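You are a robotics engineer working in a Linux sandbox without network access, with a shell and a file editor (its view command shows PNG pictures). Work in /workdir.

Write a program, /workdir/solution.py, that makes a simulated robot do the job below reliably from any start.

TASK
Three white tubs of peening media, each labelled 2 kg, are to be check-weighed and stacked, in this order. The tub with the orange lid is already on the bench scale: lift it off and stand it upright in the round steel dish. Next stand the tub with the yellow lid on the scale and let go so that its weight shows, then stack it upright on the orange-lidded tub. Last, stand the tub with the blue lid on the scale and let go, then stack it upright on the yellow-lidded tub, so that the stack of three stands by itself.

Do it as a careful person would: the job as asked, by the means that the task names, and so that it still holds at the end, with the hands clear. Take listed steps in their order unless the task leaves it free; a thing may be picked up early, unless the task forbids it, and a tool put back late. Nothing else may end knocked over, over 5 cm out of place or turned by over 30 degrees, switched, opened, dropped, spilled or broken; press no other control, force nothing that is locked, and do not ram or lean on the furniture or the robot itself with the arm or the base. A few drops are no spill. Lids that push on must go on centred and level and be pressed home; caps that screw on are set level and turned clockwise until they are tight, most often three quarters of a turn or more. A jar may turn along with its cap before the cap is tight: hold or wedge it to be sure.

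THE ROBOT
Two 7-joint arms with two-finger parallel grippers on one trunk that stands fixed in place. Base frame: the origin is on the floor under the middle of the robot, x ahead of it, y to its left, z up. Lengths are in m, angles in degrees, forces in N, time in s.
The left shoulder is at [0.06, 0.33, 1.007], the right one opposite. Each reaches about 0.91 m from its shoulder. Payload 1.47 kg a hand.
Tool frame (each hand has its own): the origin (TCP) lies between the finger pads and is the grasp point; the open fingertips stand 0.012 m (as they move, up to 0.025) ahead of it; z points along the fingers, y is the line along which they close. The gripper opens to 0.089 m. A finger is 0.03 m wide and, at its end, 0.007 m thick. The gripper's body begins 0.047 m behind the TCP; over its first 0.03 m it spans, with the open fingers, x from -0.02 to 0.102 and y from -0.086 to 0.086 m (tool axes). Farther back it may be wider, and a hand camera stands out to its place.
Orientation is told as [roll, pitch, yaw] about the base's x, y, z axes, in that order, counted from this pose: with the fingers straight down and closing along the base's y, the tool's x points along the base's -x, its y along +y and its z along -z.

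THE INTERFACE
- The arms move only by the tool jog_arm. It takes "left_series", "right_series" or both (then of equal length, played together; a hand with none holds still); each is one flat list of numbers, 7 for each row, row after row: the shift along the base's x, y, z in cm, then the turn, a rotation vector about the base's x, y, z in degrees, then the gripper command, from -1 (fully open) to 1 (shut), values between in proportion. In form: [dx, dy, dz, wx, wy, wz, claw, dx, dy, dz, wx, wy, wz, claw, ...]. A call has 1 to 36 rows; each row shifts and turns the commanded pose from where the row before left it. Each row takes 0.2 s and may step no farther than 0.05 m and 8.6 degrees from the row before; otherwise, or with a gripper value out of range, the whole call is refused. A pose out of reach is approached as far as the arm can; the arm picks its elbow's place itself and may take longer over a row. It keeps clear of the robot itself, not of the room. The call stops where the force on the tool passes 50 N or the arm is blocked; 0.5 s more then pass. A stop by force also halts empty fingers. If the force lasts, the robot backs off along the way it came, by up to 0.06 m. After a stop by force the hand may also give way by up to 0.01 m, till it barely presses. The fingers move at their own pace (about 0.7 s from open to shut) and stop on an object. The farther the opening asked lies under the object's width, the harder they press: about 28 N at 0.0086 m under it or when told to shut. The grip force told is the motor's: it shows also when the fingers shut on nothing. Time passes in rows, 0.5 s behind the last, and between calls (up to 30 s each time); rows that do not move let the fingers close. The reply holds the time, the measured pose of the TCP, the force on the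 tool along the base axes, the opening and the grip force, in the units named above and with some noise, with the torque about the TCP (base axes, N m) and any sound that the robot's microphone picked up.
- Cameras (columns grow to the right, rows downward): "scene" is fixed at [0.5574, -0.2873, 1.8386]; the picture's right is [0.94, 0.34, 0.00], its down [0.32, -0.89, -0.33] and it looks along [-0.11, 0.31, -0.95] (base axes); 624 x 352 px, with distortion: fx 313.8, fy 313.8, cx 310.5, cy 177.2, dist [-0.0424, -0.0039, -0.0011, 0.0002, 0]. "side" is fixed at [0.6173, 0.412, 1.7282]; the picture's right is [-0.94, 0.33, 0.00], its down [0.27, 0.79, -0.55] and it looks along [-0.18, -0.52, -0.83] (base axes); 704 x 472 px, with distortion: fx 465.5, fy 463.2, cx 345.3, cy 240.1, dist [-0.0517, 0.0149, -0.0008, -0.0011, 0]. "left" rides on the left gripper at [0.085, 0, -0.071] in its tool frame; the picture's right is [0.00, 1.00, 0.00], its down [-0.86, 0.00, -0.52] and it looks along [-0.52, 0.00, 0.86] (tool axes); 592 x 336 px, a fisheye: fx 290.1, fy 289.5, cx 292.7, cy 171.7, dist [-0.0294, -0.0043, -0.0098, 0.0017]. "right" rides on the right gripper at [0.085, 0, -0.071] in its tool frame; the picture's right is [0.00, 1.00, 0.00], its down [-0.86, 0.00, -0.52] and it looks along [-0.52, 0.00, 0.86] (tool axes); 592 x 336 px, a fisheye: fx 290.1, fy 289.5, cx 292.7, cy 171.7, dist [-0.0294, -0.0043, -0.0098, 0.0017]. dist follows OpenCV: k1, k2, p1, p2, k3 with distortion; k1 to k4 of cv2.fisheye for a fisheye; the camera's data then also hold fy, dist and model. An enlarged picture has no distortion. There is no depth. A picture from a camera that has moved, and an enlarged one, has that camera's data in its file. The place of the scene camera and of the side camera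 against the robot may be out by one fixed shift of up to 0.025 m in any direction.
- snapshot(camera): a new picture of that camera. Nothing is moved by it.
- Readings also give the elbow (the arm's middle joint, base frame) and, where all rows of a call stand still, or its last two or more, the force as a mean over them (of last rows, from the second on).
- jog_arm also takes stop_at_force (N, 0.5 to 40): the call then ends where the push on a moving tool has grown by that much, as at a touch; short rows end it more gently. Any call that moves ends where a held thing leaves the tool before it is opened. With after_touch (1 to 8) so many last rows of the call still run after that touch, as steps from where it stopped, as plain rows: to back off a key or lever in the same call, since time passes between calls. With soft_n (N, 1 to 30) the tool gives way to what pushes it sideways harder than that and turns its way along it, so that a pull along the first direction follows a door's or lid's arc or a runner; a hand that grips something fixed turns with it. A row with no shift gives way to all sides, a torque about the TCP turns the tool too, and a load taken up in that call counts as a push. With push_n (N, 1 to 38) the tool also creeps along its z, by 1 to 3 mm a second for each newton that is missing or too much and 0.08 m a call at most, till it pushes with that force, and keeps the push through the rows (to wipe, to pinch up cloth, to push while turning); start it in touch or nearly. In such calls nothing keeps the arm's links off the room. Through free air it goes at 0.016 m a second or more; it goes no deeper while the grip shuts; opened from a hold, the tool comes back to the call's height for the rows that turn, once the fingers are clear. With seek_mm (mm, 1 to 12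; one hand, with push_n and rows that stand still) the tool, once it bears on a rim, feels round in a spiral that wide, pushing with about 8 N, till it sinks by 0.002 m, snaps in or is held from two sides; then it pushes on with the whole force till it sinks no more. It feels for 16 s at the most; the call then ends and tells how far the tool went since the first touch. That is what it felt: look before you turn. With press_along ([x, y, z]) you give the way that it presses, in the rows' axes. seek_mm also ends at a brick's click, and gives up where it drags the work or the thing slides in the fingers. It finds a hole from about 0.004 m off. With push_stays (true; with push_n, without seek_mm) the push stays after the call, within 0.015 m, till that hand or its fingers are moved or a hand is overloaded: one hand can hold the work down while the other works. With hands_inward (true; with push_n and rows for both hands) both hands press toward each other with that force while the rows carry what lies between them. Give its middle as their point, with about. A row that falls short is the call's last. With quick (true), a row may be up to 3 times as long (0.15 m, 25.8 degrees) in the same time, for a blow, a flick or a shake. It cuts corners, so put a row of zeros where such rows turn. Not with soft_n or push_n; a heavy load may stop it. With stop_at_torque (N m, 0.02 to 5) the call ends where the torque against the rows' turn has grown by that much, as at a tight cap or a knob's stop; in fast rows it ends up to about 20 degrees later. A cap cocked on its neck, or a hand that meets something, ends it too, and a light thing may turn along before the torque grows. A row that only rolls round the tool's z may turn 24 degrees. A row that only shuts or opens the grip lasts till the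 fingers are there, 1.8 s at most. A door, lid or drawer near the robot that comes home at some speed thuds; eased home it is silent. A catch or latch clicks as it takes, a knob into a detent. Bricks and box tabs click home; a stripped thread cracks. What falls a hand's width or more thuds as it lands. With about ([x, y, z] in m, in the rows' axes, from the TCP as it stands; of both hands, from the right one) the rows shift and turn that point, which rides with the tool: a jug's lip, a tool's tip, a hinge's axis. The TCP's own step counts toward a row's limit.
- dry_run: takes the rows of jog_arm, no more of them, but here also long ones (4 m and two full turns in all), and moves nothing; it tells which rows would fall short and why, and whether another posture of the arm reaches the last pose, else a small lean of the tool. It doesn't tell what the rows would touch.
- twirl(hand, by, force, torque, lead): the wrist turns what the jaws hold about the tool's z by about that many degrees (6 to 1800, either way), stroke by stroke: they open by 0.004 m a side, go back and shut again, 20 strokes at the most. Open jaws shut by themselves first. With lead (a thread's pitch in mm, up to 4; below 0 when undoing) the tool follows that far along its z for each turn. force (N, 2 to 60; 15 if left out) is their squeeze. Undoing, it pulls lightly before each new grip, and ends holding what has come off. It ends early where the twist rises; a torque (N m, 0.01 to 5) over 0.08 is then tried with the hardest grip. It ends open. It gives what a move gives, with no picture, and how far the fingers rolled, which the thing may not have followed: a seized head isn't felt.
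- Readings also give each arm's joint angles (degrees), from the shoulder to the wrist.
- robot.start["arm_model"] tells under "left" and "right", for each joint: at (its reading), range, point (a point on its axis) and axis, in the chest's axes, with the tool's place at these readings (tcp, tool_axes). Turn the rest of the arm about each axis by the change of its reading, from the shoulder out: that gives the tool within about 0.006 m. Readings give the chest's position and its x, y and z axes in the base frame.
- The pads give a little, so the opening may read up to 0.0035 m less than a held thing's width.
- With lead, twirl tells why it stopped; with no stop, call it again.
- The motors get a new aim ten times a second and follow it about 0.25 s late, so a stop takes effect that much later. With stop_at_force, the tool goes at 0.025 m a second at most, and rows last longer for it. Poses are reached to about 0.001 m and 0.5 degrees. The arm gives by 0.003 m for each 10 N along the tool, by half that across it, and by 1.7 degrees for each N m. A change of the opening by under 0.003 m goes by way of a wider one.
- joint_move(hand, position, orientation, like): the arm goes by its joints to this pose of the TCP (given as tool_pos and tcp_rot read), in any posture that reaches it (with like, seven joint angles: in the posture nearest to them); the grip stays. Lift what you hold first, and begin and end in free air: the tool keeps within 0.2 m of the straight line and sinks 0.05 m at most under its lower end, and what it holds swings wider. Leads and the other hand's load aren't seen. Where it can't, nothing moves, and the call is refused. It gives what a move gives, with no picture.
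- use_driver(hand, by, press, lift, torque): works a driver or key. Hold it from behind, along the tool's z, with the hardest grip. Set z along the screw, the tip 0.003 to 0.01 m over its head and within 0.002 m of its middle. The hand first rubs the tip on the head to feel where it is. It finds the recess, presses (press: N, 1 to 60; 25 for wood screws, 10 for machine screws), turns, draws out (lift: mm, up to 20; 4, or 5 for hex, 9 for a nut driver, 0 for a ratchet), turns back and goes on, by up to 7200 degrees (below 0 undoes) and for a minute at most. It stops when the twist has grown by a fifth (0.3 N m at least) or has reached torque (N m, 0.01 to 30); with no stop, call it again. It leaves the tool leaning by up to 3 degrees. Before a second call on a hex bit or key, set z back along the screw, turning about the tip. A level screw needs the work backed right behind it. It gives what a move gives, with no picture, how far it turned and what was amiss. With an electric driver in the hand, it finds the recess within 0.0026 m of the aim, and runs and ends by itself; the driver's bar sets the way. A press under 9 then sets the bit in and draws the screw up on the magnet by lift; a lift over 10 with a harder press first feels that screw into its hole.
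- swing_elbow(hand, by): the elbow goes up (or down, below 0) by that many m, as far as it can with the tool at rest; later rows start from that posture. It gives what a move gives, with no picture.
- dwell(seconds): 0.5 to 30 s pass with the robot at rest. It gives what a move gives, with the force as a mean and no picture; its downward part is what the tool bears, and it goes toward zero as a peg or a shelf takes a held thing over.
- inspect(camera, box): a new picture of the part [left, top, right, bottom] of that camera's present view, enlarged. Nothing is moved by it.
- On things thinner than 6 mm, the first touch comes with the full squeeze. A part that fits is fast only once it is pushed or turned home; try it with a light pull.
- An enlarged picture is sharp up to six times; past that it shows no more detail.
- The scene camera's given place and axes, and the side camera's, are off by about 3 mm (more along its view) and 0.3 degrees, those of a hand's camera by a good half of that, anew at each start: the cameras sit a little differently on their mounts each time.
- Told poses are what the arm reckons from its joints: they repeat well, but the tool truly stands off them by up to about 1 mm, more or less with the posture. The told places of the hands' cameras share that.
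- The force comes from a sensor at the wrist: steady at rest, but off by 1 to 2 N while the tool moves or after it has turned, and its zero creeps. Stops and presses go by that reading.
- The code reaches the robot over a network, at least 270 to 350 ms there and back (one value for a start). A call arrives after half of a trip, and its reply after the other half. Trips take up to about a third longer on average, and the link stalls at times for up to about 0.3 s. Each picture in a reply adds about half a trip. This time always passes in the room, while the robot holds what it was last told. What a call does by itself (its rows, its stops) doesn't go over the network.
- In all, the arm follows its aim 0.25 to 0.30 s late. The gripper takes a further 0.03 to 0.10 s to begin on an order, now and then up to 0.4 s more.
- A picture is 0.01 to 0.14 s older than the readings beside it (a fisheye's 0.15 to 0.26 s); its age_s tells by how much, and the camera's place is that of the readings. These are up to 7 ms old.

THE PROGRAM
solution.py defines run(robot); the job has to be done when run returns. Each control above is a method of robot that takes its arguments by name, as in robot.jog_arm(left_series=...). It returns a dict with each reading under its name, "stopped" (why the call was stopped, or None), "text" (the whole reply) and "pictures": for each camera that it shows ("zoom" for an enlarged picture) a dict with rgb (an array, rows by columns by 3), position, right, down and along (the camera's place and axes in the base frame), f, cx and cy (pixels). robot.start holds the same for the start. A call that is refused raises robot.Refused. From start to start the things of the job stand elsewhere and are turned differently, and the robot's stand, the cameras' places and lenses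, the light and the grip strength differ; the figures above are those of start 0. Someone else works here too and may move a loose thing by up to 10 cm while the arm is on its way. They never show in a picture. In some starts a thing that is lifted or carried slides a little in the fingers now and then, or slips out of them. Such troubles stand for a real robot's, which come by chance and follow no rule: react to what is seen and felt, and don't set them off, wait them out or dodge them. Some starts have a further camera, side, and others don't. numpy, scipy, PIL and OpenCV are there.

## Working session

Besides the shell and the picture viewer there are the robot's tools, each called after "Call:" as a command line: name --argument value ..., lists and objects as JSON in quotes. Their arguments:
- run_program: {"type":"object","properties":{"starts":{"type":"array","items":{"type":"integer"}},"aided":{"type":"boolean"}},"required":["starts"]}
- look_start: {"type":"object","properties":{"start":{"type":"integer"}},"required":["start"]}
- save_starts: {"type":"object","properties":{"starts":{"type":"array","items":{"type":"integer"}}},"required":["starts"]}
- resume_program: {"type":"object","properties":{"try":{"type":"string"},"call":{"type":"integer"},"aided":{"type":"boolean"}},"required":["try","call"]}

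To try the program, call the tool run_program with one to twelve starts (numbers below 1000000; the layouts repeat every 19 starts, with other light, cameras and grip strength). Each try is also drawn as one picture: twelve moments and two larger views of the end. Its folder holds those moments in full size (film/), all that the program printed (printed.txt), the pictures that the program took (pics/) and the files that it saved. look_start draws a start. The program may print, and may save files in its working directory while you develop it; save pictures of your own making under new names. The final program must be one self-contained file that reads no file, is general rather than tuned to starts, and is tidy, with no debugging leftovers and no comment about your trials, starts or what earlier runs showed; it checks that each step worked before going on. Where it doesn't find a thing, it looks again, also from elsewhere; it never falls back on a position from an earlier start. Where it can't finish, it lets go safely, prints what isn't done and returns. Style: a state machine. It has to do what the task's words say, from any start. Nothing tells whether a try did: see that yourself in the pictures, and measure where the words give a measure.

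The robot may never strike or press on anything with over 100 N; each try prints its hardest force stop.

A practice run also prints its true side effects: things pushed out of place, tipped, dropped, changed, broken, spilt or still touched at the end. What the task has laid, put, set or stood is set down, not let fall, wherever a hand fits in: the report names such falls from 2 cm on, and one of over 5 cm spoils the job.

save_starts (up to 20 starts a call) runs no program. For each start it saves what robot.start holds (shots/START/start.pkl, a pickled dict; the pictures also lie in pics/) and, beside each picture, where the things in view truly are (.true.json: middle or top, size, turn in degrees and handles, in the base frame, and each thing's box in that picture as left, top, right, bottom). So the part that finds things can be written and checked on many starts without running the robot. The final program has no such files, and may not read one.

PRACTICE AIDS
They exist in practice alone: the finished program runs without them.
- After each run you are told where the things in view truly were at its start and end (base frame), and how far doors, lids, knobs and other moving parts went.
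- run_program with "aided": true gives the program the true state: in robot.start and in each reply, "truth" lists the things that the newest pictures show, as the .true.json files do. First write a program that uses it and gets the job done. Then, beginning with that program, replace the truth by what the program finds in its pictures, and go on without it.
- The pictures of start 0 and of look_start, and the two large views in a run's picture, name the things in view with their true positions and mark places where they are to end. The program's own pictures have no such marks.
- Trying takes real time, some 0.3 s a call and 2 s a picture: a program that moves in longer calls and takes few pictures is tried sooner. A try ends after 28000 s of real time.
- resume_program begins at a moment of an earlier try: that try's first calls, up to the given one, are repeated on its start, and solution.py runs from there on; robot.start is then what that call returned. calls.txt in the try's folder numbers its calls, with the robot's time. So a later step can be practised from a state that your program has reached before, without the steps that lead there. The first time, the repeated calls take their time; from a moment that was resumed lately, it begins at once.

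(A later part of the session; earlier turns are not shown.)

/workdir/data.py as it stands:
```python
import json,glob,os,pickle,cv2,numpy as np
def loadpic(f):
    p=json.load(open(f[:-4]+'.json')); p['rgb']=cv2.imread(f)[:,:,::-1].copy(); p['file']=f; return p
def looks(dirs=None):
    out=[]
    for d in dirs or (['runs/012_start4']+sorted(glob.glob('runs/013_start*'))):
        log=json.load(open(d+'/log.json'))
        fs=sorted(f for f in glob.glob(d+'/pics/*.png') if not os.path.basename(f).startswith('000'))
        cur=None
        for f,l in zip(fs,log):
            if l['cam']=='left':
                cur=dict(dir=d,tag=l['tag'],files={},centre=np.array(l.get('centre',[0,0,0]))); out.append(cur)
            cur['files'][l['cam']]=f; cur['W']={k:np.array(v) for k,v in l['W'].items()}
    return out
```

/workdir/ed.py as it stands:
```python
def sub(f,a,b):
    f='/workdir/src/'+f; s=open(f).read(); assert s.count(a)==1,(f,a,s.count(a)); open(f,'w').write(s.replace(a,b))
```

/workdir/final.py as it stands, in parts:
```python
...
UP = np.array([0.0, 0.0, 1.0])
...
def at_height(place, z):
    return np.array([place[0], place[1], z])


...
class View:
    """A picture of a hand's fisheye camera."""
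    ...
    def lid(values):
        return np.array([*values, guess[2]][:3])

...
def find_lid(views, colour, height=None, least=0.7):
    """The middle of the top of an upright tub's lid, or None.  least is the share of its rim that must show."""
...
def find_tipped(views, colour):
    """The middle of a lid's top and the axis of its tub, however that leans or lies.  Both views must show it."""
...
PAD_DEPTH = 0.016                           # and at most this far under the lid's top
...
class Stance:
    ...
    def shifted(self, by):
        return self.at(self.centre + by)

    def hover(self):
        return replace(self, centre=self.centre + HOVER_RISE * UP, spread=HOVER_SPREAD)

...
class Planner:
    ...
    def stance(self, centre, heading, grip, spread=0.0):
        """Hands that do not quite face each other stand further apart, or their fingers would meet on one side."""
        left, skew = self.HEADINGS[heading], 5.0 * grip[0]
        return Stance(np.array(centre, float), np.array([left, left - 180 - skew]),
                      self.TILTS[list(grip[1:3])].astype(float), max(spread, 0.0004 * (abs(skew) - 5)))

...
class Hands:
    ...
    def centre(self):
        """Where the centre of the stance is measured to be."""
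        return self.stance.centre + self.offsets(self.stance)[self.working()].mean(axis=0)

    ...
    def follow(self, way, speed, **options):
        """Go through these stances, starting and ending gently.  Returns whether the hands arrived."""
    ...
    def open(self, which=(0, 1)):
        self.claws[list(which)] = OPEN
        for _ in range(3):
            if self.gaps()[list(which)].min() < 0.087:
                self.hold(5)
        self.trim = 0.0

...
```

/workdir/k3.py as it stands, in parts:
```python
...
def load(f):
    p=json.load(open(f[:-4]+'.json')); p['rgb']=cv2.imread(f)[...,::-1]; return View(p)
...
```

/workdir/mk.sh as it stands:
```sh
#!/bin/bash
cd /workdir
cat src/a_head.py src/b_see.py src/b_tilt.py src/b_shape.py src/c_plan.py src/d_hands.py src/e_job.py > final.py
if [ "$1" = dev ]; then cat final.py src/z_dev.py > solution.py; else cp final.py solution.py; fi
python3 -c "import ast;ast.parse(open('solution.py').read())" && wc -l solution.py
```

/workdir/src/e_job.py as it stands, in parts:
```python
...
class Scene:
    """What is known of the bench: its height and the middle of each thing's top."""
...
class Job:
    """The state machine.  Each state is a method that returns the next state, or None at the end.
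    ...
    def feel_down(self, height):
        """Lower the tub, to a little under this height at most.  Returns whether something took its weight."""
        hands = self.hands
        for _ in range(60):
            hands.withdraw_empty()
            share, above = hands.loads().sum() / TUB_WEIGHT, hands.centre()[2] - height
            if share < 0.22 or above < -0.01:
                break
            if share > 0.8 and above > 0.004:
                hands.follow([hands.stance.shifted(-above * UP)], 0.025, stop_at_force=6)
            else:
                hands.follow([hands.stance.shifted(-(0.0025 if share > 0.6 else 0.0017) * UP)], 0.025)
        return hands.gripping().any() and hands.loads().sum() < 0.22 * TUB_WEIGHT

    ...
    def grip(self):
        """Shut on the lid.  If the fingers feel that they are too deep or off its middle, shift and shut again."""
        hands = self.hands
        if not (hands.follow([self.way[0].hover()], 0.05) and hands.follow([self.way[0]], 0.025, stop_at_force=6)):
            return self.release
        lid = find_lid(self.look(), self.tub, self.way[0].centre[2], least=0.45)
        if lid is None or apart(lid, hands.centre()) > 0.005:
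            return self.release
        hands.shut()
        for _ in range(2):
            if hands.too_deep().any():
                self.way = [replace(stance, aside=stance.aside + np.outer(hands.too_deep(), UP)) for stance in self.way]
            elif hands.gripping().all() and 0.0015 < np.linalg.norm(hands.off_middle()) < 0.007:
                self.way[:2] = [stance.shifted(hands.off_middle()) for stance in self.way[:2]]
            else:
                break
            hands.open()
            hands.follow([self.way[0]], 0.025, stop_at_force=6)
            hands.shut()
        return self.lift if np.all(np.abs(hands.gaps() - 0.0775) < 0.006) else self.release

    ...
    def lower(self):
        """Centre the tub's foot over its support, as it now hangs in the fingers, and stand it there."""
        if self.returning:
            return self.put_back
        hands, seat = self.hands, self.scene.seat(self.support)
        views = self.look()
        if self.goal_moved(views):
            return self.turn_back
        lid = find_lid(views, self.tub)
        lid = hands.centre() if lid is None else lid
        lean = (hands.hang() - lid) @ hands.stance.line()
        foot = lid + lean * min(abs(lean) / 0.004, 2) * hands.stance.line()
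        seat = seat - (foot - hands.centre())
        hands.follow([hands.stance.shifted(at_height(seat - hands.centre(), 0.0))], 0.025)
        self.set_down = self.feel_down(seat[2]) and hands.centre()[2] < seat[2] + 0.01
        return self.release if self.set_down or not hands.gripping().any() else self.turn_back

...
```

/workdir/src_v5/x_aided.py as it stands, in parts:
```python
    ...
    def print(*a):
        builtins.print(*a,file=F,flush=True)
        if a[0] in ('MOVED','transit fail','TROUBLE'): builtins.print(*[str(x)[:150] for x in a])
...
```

View /workdir/pics/s106_a.png

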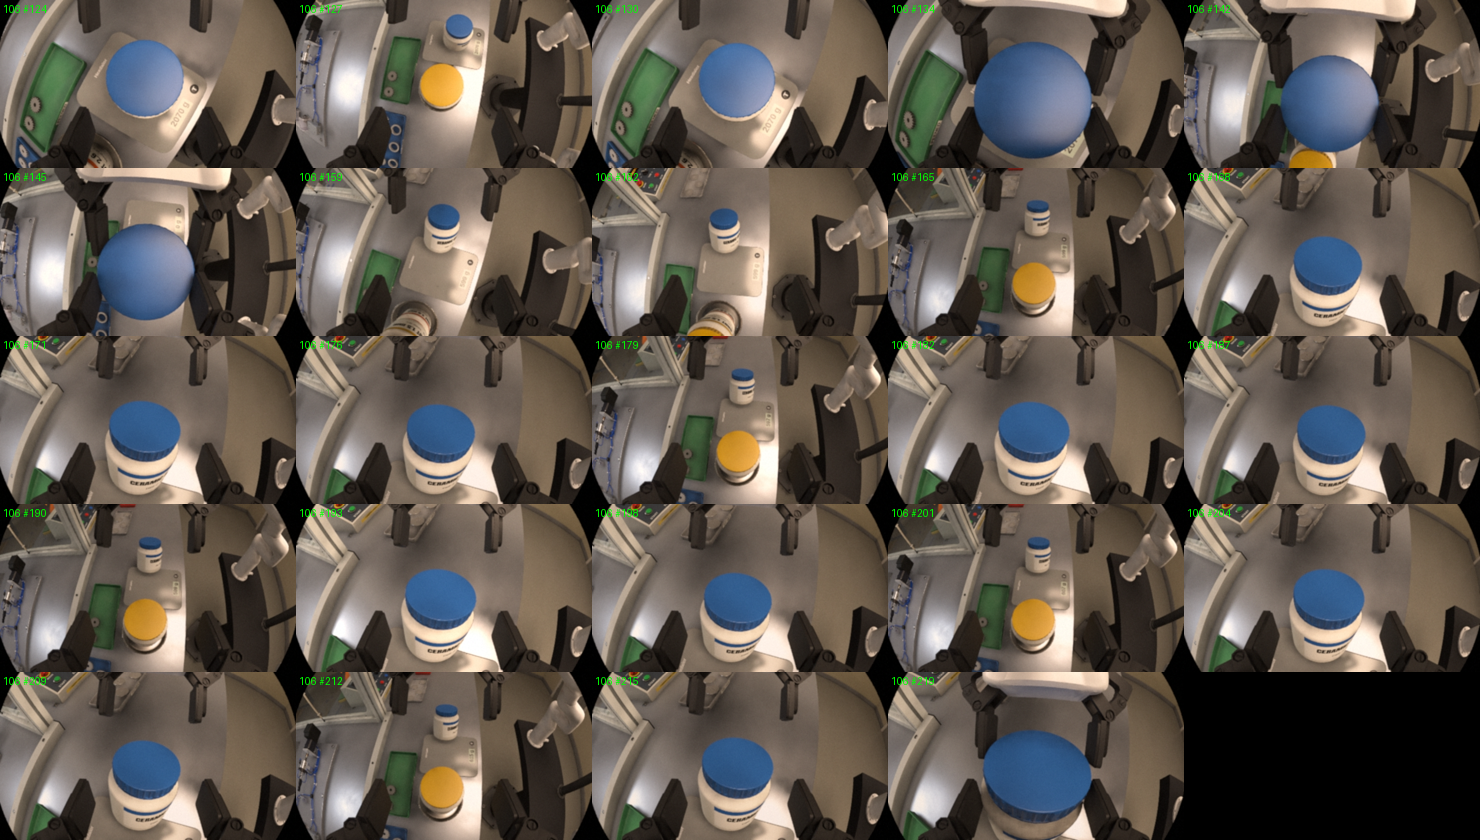

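```bash
cd /workdir && cat > q12.py <<'EOF'
import sys,glob,json,numpy as np
exec(open('final.py').read())
from data import *
from multiprocessing import Pool
def one(d):
    out=[]
    try:
        looks=json.load(open(d+'/log.json')); J=json.load(open(d+'/joints.json'))
    except Exception: return out
    fs=[f for f in sorted(glob.glob(d+'/pics/*.png')) if not f.split('/')[-1].startswith('000')]
    if len(fs)!=len(looks): return out
    for k in range(0,len(fs)-1,2):
        L=looks[k]
        if not L['tag'].startswith('lower'): continue
        tub=L['tag'].split()[1]
        prev=[j for j in J if j[0]<L['n']][-1]
        if not prev[8].get('raw'): continue
        true=np.array(looks[k+1]['W'][tub]); c=np.array(prev[8]['centre'])
        if abs(true[2]-c[2])<0.007 and (prev[8]['tilt'] or 0)<4: out.append(None); continue
        v=[View(loadpic(f)) for f in fs[k:k+2]]
        a=find_lid(v,tub); b,ax=find_tipped(v,tub); e=find_lid(v,tub,least=0.45)
        mm=lambda p: None if p is None else (np.round((p-true)*1000)).astype(int).tolist()
        out.append(f"{d[5:]} #{L['n']} {tub} true-c {np.round((true-c)*1000).astype(int).tolist()} tilt {prev[8]['tilt']} lid {mm(a)} lid.45 {mm(e)} tipped {mm(b)} {np.degrees(np.arccos(ax[2])):.0f}")
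    return out
R=Pool(2).map(one,sorted(x for a in sys.argv[1:] for x in glob.glob(a)))
n=0
for r in R:
    for x in r:
        if x: print(x)
        else: n+=1
print('plain',n)
EOF
OMP_NUM_THREADS=1 python3 q12.py 'runs/04[4-9]*' 'runs/05[0-3]*' 2>&1 | tail -60
cat > q13.py <<'EOF'
import sys,glob,json,numpy as np
exec(open('final.py').read())
from data import *
d='runs/054_start106'
calls=[l.split() for l in open(d+'/calls.txt')]
snaps=[int(c[0]) for c in calls if c[3]=='snapshot']
fs=[f for f in sorted(glob.glob(d+'/pics/*.png')) if not f.split('/')[-1].startswith('000')]
for k in range(0,len(fs),2):
    if 124<=snaps[k]<=219:
        v=[View(loadpic(f)) for f in fs[k:k+2]]
        b,ax=find_tipped(v,'blue')
        print(snaps[k],np.mean([x.position for x in v],axis=0).round(3),find_lid(v,'blue'),find_lid(v,'blue',least=.45),None if b is None else b.round(3),ax.round(2))
EOF
OMP_NUM_THREADS=1 python3 q13.py
```

```text
050_start57 #98 orange true-c [42, 121, -16] tilt 4 lid [2, 0, -3] lid.45 [2, 0, -3] tipped [4, 2, -1] 12
052_start44 #58 yellow true-c [-1, -3, -11] tilt 2 lid [2, -2, -2] lid.45 [2, -2, -2] tipped [2, 0, -2] 5
052_start47 #36 orange true-c [-1, 2, -2] tilt 5 lid [1, -4, -6] lid.45 [1, -4, -6] tipped [-1, -8, -6] 19
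052_start47 #153 blue true-c [-2, 2, -10] tilt 1 lid [1, 1, -3] lid.45 [1, 1, -3] tipped [3, -2, -3] 16
052_start55 #118 blue true-c [-1, 0, -3] tilt 5 lid [0, 2, -8] lid.45 [0, 2, -8] tipped [-1, 5, -5] 9
052_start55 #151 blue true-c [-1, 6, -3] tilt 4 lid [3, -3, -8] lid.45 [3, -3, -8] tipped [-3, -7, -12] 57
052_start57 #77 yellow true-c [0, -2, -3] tilt 4 lid [1, 1, -2] lid.45 [1, 1, -2] tipped [0, 5, -3] 17
052_start58 #153 blue true-c [0, 2, -6] tilt 4 lid [-1, -2, -4] lid.45 [-1, -2, -4] tipped [3, -1, -3] 11
052_start61 #63 yellow true-c [81, -95, -7] tilt 2 lid [2, 0, -4] lid.45 [2, 0, -4] tipped [2, -1, -2] 3
052_start64 #154 blue true-c [-1, 3, -9] tilt 1 lid [2, 1, 1] lid.45 [2, 1, 1] tipped [3, 1, -1] 2
053_start64 #93 yellow true-c [11, 130, -8] tilt 2 lid [3, 0, -3] lid.45 [3, 0, -3] tipped [6, 3, -3] 18
053_start71 #84 yellow true-c [78, -97, -9] tilt 1 lid [0, -1, 4] lid.45 [0, -1, 4] tipped [1, -1, 4] 1
053_start72 #111 yellow true-c [13, 129, -12] tilt 1 lid [-1, 0, 0] lid.45 [-1, 0, 0] tipped [-2, 0, 1] 4
053_start72 #145 blue true-c [-14, 145, -8] tilt 1 lid [-1, 0, 0] lid.45 [-1, 0, 0] tipped [-2, -2, 0] 9
053_start74 #149 blue true-c [13, 131, -9] tilt 1 lid [1, 0, -2] lid.45 [1, 0, -2] tipped [1, 3, 1] 11
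053_start75 #92 yellow true-c [12, 129, -8] tilt 3 lid [1, 3, -2] lid.45 [1, 3, -2] tipped [0, 1, -1] 6
053_start75 #157 blue true-c [-1, 4, -10] tilt 2 lid [0, 0, -3] lid.45 [0, 0, -3] tipped [1, 6, 4] 19
plain 123
124 [ 0.587 -0.153  1.135] [ 0.57755432 -0.13414159  0.98677054] [ 0.57755432 -0.13414159  0.98677054] [ 0.58  -0.132  0.992] [0.14 0.17 0.98]
127 [0.594 0.041 1.376] [ 0.57908486 -0.15032306  0.96790888] [ 0.57908486 -0.15032306  0.96790888] None [0. 0. 1.]
130 [ 0.58  -0.144  1.138] [ 0.57790465 -0.13427041  0.98716898] [ 0.57790465 -0.13427041  0.98716898] [ 0.578 -0.134  0.99 ] [0.01 0.03 1.  ]
134 [ 0.581 -0.144  1.083] [ 0.5777048  -0.13440306  0.98728139] [ 0.5777048  -0.13440306  0.98728139] [ 0.578 -0.132  0.989] [-0.    0.16  0.99]
142 [ 0.584 -0.08   1.347] [ 0.58281611 -0.06620521  1.23360213] [ 0.58281611 -0.06620521  1.23360213] [ 0.584 -0.059  1.238] [0.04 0.38 0.92]
145 [0.596 0.05  1.347] None None [0.597 0.071 1.242] [0.06 0.43 0.9 ]
159 [ 0.576 -0.144  1.304] None [ 0.61658726 -0.26771348  0.94352321] [ 0.61  -0.239  0.983] [0.11 0.87 0.47]
162 [ 0.555 -0.134  1.349] [ 0.60867187 -0.25220242  0.96015102] [ 0.60867187 -0.25220242  0.96015102] [ 0.608 -0.254  0.99 ] [ 0.03 -0.47  0.88]
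165 [0.592 0.06  1.375] None None None [0. 0. 1.]
168 [ 0.603 -0.253  1.134] [ 0.60756573 -0.25149201  0.97611168] [ 0.60917702 -0.25364793  0.97425538] [ 0.608 -0.257  0.977] [-0.1  -0.32  0.94]
171 [ 0.604 -0.252  1.127] [ 0.60742008 -0.25181437  0.9767088 ] [ 0.60909606 -0.25377205  0.97437397] [ 0.608 -0.257  0.978] [-0.08 -0.37  0.93]
176 [ 0.603 -0.252  1.134] [ 0.60684988 -0.25178485  0.97628285] [ 0.60837573 -0.25372264  0.97385715] [ 0.608 -0.257  0.977] [-0.06 -0.36  0.93]
179 [0.593 0.061 1.374] None None None [0. 0. 1.]
182 [ 0.604 -0.253  1.128] [ 0.60679258 -0.25182861  0.97681888] [ 0.60828516 -0.25382724  0.97505805] [ 0.607 -0.258  0.978] [-0.13 -0.42  0.9 ]
187 [ 0.604 -0.254  1.134] [ 0.60588847 -0.25163074  0.9762365 ] [ 0.6072803  -0.25353162  0.97375385] [ 0.606 -0.257  0.978] [-0.07 -0.37  0.93]
190 [0.592 0.061 1.375] None None None [0. 0. 1.]
193 [ 0.602 -0.253  1.128] [ 0.60584829 -0.25194868  0.97651183] [ 0.60741399 -0.25391673  0.97475142] [ 0.607 -0.259  0.978] [-0.07 -0.44  0.9 ]
198 [ 0.602 -0.252  1.135] [ 0.60450045 -0.25143544  0.97593168] [ 0.60611305 -0.25336519  0.97407261] [ 0.604 -0.258  0.979] [-0.13 -0.43  0.9 ]
201 [0.592 0.06  1.375] None None None [0. 0. 1.]
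204 [ 0.601 -0.252  1.128] [ 0.6047633  -0.25182105  0.97680069] [ 0.60612874 -0.25376676  0.97466748] [ 0.605 -0.258  0.979] [-0.09 -0.44  0.89]
209 [ 0.6   -0.252  1.134] [ 0.60303869 -0.2514909   0.97627633] [ 0.60459587 -0.25339425  0.97393739] [ 0.603 -0.258  0.979] [-0.1  -0.42  0.9 ]
212 [0.593 0.06  1.374] None None None [0. 0. 1.]
215 [ 0.601 -0.252  1.127] [ 0.60303243 -0.25159081  0.97667319] [ 0.60449335 -0.25333395  0.97351024] [ 0.603 -0.258  0.979] [-0.09 -0.44  0.9 ]
219 [ 0.603 -0.251  1.074] [ 0.6041076  -0.24980794  0.97720442] [ 0.60505043 -0.25210837  0.97609076] [ 0.604 -0.256  0.977] [-0.06 -0.33  0.94]
```

```bash
cd /workdir && cp -r src src_v4 && cat > e30.py <<'EOF'
from ed import sub
sub('e_job.py','''            if share < 0.22 or above < -0.01:''','''            if share < 0.22 or above < -0.02:''')
sub('e_job.py','''        lid = hands.centre() if lid is None else lid
''','''        if lid is None:  # it has tilted, and so has slid down in the fingers
            lid = hands.centre() - 0.75 * PAD_DEPTH * UP
''')
sub('e_job.py','''hands.centre()[2] < seat[2] + 0.01
''','''hands.centre()[2] < seat[2] + 0.012
''')
sub('e_job.py','''        if not (hands.follow([self.way[0].hover()], 0.05) and hands.follow([self.way[0]], 0.025, stop_at_force=6)):
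            return self.release
''','''        if not hands.follow([self.way[0].hover()], 0.05):
            return self.release
        if not hands.follow([self.way[0]], 0.025, stop_at_force=6):
            short = hands.centre()[2] - self.way[0].centre[2]
            if short > PAD_DEPTH / 2:
                return self.release
            self.way[:2] = [stance.shifted((short + 0.001) * UP) for stance in self.way[:2]]
            hands.follow([self.way[0]], 0.025, stop_at_force=6)  # a finger has met the shoulder of a leaning tub
''')
EOF
python3 e30.py && cat > src/x_lean.py <<'EOF'

# ---- development: leave the blue tub leaning on the scale's edge once ----
def _lean():
    seat0, verify0, release0 = Scene.seat, Job.verify, Job.release
    S=dict(on=False,used=False)
    def seat(s,support):
        p=seat0(s,support)
        if S['on'] and support=='scale':
            sc=s.places['scale']; away=np.sign(sc[1]-s.places['dish'][1])
            k=int(abs(sc[0]*1e4)+abs(sc[1]*1e4))%3
            p=at_height(sc+[[0.0,0.03,-0.02][k],away*(0.084+[0.012,0.022,0.032][k]),0],p[2])
        return p
    Scene.seat=seat
    ns0=Job.next_step
    def next_step(j):
        S['on']=j.done==3 and not S['used']
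        return ns0(j)
    Job.next_step=next_step
    def release(j):
        if S['on'] and j.set_down: S['used']=True; S['on']=False; j.set_down=False; j.done=4
        return release0(j)
    Job.release=release
_lean()
EOF
./mk.sh && cat final.py src/x_lean.py src/z_dev.py > solution.py && cat lg.py sm.py fin.py
```

```text
1290 solution.py
import sys,re
# lg.py file [from_call to_call]
L=open(sys.argv[1]).read().split('\n'); a,b=(int(x) for x in sys.argv[2:4]) if len(sys.argv)>2 else (0,9999)
n=0
for l in L:
    m=re.match(r'\s+#(\d+)',l)
    if m: n=int(m.group(1))
    if a<=n<=b:
        l=re.sub(r'stopped in row (\d+) \((\w)\w+ hand\): ',r'STOP\1\2 ',l).replace('the force on the tool changed by as much as wa','force').replace(', ',',').replace(' trim 0.0','').replace('gap 0.0889 0.0889','')
        print(re.sub(' +',' ',l)[:190])
import sys,re,glob
# one line per carry: min gaps, max load, stops
for d in sys.argv[1:]:
  for f in sorted(glob.glob(d+'/log.txt')):
    print(f); out=[]; cur=None
    for l in open(f):
        w=l.split()
        if l.startswith('grip'): cur=dict(n=w[1][0]+'>'+w[2][0],g=[],m=0,s=[],t=0,lat=0); out.append(cur)
        m=re.search(r'#(\d+) .*F(\[\[.*?\]\]) gap (\S+) (\S+)',l)
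        if m and cur:
            F=eval(m.group(2)); g=(float(m.group(3)),float(m.group(4)))
            if max(g)<0.087:
                cur['g'].append(g); cur['m']=max(cur['m'],-F[0][2],-F[1][2]); cur['lat']=max(cur['lat'],(F[0][0]**2+F[0][1]**2)**.5)
                t=re.search(r'tilt (\d+)',l); cur['t']=max(cur['t'],int(t.group(1)) if t else 0)
            if 'stopped' in l: cur['s'].append('#'+m.group(1)+('LOST' if 'left the tool' in l else 'F' if 'force' in l else l[l.index('stopped'):][:60]))
        if '!!' in l or l.startswith(('turn_back','let_go','make_room')) or (l.startswith('search') and out): (cur['s'] if cur else out).append(l.strip()[:70] if '!!' in l else w[0])
    for c in out:
        if isinstance(c,str): print('  ',c); continue
        g=c['g'] or [(0,0)]
        print(f"  {c['n']} gap {g[0][0]*1e3:.0f}/{g[0][1]*1e3:.0f}>{g[-1][0]*1e3:.0f}/{g[-1][1]*1e3:.0f} load {c['m']:.1f} lat {c['lat']:.0f} tilt {c['t']}",*c['s'])
import sys,glob,re,json,numpy as np
# one line per run: outcome, stack offsets, wrist and shoulder extremes, trouble counts
for d in sorted(x for a in sys.argv[1:] for x in glob.glob(a)):
    t=open(d+'/log.txt').read(); J=json.load(open(d+'/joints.json')); W=json.load(open(d+'/log.json'))[-1]['W']; W={k:np.array(v) for k,v in W.items()}
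    q=np.array([[j[2],j[3]] for j in J]); off=[np.hypot(*(W[a]-W[b])[:2])*1e3 for a,b in(('orange','dish'),('yellow','orange'),('blue','yellow'))]
    print(d[5:],open(d+'/printed.txt').read()[:4],'off',*np.round(off).astype(int),'j6min',*q[:,:,5].min(0).round().astype(int),'j1max',*np.abs(q[:,:,0]).max(0).round().astype(int),'j7',int(np.abs(q[:,:,6]).max()),'jm',open(d+'/calls.txt').read().count('joint_move')//2,'lost',t.count('left the tool'),'short',t.count('out of reach'),'F',t.count('the force on the tool'),'room',t.count('make_room'),'back',t.count('turn_back'),'moved',t.count('!!'))
```

Call:
run_program --starts '[78,79,80,81,82,83]' --aided true

```text
start 78: the program ran to its end; ended at 365 s after 174 calls; force stops 0; side effects: none; picture: runs/055_start78/film.png
truly, at the start (base frame, m): coarse steel shot tub middle [0.53, -0.12, 0.928], turned -90.0 degrees; steel parts dish middle [0.55, 0.06, 0.871], turned -90.0 degrees; fine steel shot tub middle [0.55, 0.2, 0.91], turned -90.0 degrees; bench scale middle [0.53, -0.12, 0.859], turned -90.0 degrees; ceramic bead tub middle [0.54, -0.28, 0.91], turned -90.0 degrees; bench scale tare button middle [0.444, -0.175, 0.869], slid to -0.0 (shut 0.0, open 0.002)
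truly, at the end (base frame, m): coarse steel shot tub middle [0.548, 0.059, 0.924], turned -85.0 degrees; steel parts dish middle [0.55, 0.06, 0.871], turned -90.0 degrees; fine steel shot tub middle [0.548, 0.057, 1.044], turned -44.0 degrees; bench scale middle [0.53, -0.12, 0.859], turned -90.0 degrees; ceramic bead tub middle [0.547, 0.065, 1.164], turned -98.0 degrees; bench scale tare button middle [0.444, -0.175, 0.869], slid to -0.0 (shut 0.0, open 0.002)
truly, parts that move: bench scale tare button slides from 0 (shut) to 2 (open) mm: -0 at the start, -0 to -0 on the way, -0 at the end; start button slides from 0 (shut) to 4 (open) mm: -0 at the start, -0 to -0 on the way, -0 at the end; stop button slides from 0 (shut) to 4 (open) mm: -0 at the start, -0 to -0 on the way, -0 at the end
Done: the tubs are weighed and stand stacked in the dish.
tries [1, 1, 1, 1, 1, 1] {} {'search': 1} t 363.8

start 79: the program ran to its end; ended at 439 s after 207 calls; force stops 0; side effects: none; picture: runs/055_start79/film.png
truly, at the start (base frame, m): coarse steel shot tub middle [0.53, -0.07, 0.928], turned -90.0 degrees; steel parts dish middle [0.55, 0.11, 0.871], turned -90.0 degrees; fine steel shot tub middle [0.55, 0.25, 0.91], turned -90.0 degrees; bench scale middle [0.53, -0.07, 0.859], turned -90.0 degrees; ceramic bead tub middle [0.54, -0.23, 0.91], turned -90.0 degrees; bench scale tare button middle [0.444, -0.125, 0.869], slid to -0.0 (shut 0.0, open 0.002)
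truly, at the end (base frame, m): coarse steel shot tub middle [0.55, 0.109, 0.924], turned -75.0 degrees; steel parts dish middle [0.55, 0.11, 0.871], turned -90.0 degrees; fine steel shot tub middle [0.548, 0.109, 1.044], turned -40.0 degrees; bench scale middle [0.53, -0.07, 0.859], turned -90.0 degrees; ceramic bead tub middle [0.551, 0.115, 1.164], turned -109.0 degrees; bench scale tare button middle [0.444, -0.125, 0.869], slid to -0.0 (shut 0.0, open 0.002)
truly, parts that move: bench scale tare button slides from 0 (shut) to 2 (open) mm: -0 at the start, -0 to -0 on the way, -0 at the end; start button slides from 0 (shut) to 4 (open) mm: -0 at the start, -0 to -0 on the way, -0 at the end; stop button slides from 0 (shut) to 4 (open) mm: -0 at the start, -0 to -0 on the way, -0 at the end
Done: the tubs are weighed and stand stacked in the dish.
tries [1, 1, 1, 1, 3, 1] {} {'search': 1} t 437.5

start 80: the program ran to its end; ended at 478 s after 221 calls; force stops 0; side effects: none; picture: runs/055_start80/film.png
truly, at the start (base frame, m): coarse steel shot tub middle [0.63, -0.07, 0.928], turned -90.0 degrees; steel parts dish middle [0.65, 0.11, 0.871], turned -90.0 degrees; fine steel shot tub middle [0.65, 0.25, 0.91], turned -90.0 degrees; bench scale middle [0.63, -0.07, 0.859], turned -90.0 degrees; ceramic bead tub middle [0.64, -0.23, 0.91], turned -90.0 degrees; bench scale tare button middle [0.544, -0.125, 0.869], slid to -0.0 (shut 0.0, open 0.002)
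truly, at the end (base frame, m): coarse steel shot tub middle [0.648, 0.109, 0.924], turned -90.0 degrees; steel parts dish middle [0.65, 0.11, 0.871], turned -90.0 degrees; fine steel shot tub middle [0.647, 0.109, 1.044], turned -84.0 degrees; bench scale middle [0.63, -0.07, 0.859], turned -90.0 degrees; ceramic bead tub middle [0.647, 0.11, 1.164], turned -131.0 degrees; bench scale tare button middle [0.544, -0.125, 0.869], slid to -0.0 (shut 0.0, open 0.002)
truly, parts that move: bench scale tare button slides from 0 (shut) to 2 (open) mm: -0 at the start, -0 to -0 on the way, -0 at the end; start button slides from 0 (shut) to 4 (open) mm: -0 at the start, -0 to -0 on the way, -0 at the end; stop button slides from 0 (shut) to 4 (open) mm: -0 at the start, -0 to -0 on the way, -0 at the end
Done: the tubs are weighed and stand stacked in the dish.
tries [1, 2, 1, 1, 2, 1] {} {'search': 1, 'turn_back': 4} t 476.4

start 81: the program ran to its end; ended at 397 s after 188 calls; force stops 0; side effects: none; picture: runs/055_start81/film.png
truly, at the start (base frame, m): coarse steel shot tub middle [0.58, -0.07, 0.928], turned -90.0 degrees; steel parts dish middle [0.6, 0.11, 0.871], turned -90.0 degrees; fine steel shot tub middle [0.6, 0.25, 0.91], turned -90.0 degrees; bench scale middle [0.58, -0.07, 0.859], turned -90.0 degrees; ceramic bead tub middle [0.59, -0.23, 0.91], turned -90.0 degrees; bench scale tare button middle [0.494, -0.125, 0.869], slid to -0.0 (shut 0.0, open 0.002)
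truly, at the end (base frame, m): coarse steel shot tub middle [0.598, 0.109, 0.924], turned -79.0 degrees; steel parts dish middle [0.6, 0.11, 0.871], turned -90.0 degrees; fine steel shot tub middle [0.597, 0.108, 1.044], turned -35.0 degrees; bench scale middle [0.58, -0.07, 0.859], turned -90.0 degrees; ceramic bead tub middle [0.598, 0.109, 1.164], turned -130.0 degrees; bench scale tare button middle [0.494, -0.125, 0.869], slid to -0.0 (shut 0.0, open 0.002)
truly, parts that move: bench scale tare button slides from 0 (shut) to 2 (open) mm: -0 at the start, -0 to -0 on the way, -0 at the end; start button slides from 0 (shut) to 4 (open) mm: -0 at the start, -0 to -0 on the way, -0 at the end; stop button slides from 0 (shut) to 4 (open) mm: -0 at the start, -0 to -0 on the way, -0 at the end
Done: the tubs are weighed and stand stacked in the dish.
tries [1, 1, 1, 1, 2, 1] {4: 1} {'search': 1} t 395.9

start 82: the program ran to its end; ended at 385 s after 175 calls; force stops 0; side effects: none; picture: runs/055_start82/film.png
truly, at the start (base frame, m): coarse steel shot tub middle [0.58, -0.12, 0.928], turned -90.0 degrees; steel parts dish middle [0.6, 0.06, 0.871], turned -90.0 degrees; fine steel shot tub middle [0.6, 0.2, 0.91], turned -90.0 degrees; bench scale middle [0.58, -0.12, 0.859], turned -90.0 degrees; ceramic bead tub middle [0.59, -0.28, 0.91], turned -90.0 degrees; bench scale tare button middle [0.494, -0.175, 0.869], slid to -0.0 (shut 0.0, open 0.002)
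truly, at the end (base frame, m): coarse steel shot tub middle [0.598, 0.057, 0.924], turned -40.0 degrees; steel parts dish middle [0.6, 0.06, 0.871], turned -90.0 degrees; fine steel shot tub middle [0.596, 0.058, 1.044], turned -40.0 degrees; bench scale middle [0.58, -0.12, 0.859], turned -90.0 degrees; ceramic bead tub middle [0.599, 0.062, 1.164], turned -126.0 degrees; bench scale tare button middle [0.494, -0.175, 0.869], slid to -0.0 (shut 0.0, open 0.002)
truly, parts that move: bench scale tare button slides from 0 (shut) to 2 (open) mm: -0 at the start, -0 to -0 on the way, -0 at the end; start button slides from 0 (shut) to 4 (open) mm: -0 at the start, -0 to -0 on the way, -0 at the end; stop button slides from 0 (shut) to 4 (open) mm: -0 at the start, -0 to -0 on the way, -0 at the end
Done: the tubs are weighed and stand stacked in the dish.
tries [1, 1, 1, 1, 1, 1] {} {'search': 1} t 383.9

start 83: the program ran to its end; ended at 350 s after 164 calls; force stops 0; side effects: none; picture: runs/055_start83/film.png
truly, at the start (base frame, m): coarse steel shot tub middle [0.53, -0.12, 0.928], turned -90.0 degrees; steel parts dish middle [0.55, 0.06, 0.871], turned -90.0 degrees; fine steel shot tub middle [0.55, 0.2, 0.91], turned -90.0 degrees; bench scale middle [0.53, -0.12, 0.859], turned -90.0 degrees; ceramic bead tub middle [0.54, -0.28, 0.91], turned -90.0 degrees; bench scale tare button middle [0.444, -0.175, 0.869], slid to -0.0 (shut 0.0, open 0.002)
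truly, at the end (base frame, m): coarse steel shot tub middle [0.55, 0.058, 0.924], turned -85.0 degrees; steel parts dish middle [0.55, 0.06, 0.871], turned -90.0 degrees; fine steel shot tub middle [0.549, 0.058, 1.044], turned -45.0 degrees; bench scale middle [0.53, -0.12, 0.859], turned -90.0 degrees; ceramic bead tub middle [0.55, 0.066, 1.164], turned -102.0 degrees; bench scale tare button middle [0.444, -0.175, 0.869], slid to -0.0 (shut 0.0, open 0.002)
truly, parts that move: bench scale tare button slides from 0 (shut) to 2 (open) mm: -0 at the start, -0 to -0 on the way, -0 at the end; start button slides from 0 (shut) to 4 (open) mm: -0 at the start, -0 to -0 on the way, -0 at the end; stop button slides from 0 (shut) to 4 (open) mm: -0 at the start, -0 to -0 on the way, -0 at the end
Done: the tubs are weighed and stand stacked in the dish.
tries [1, 1, 1, 1, 1, 1] {} {'search': 1} t 349.2
```

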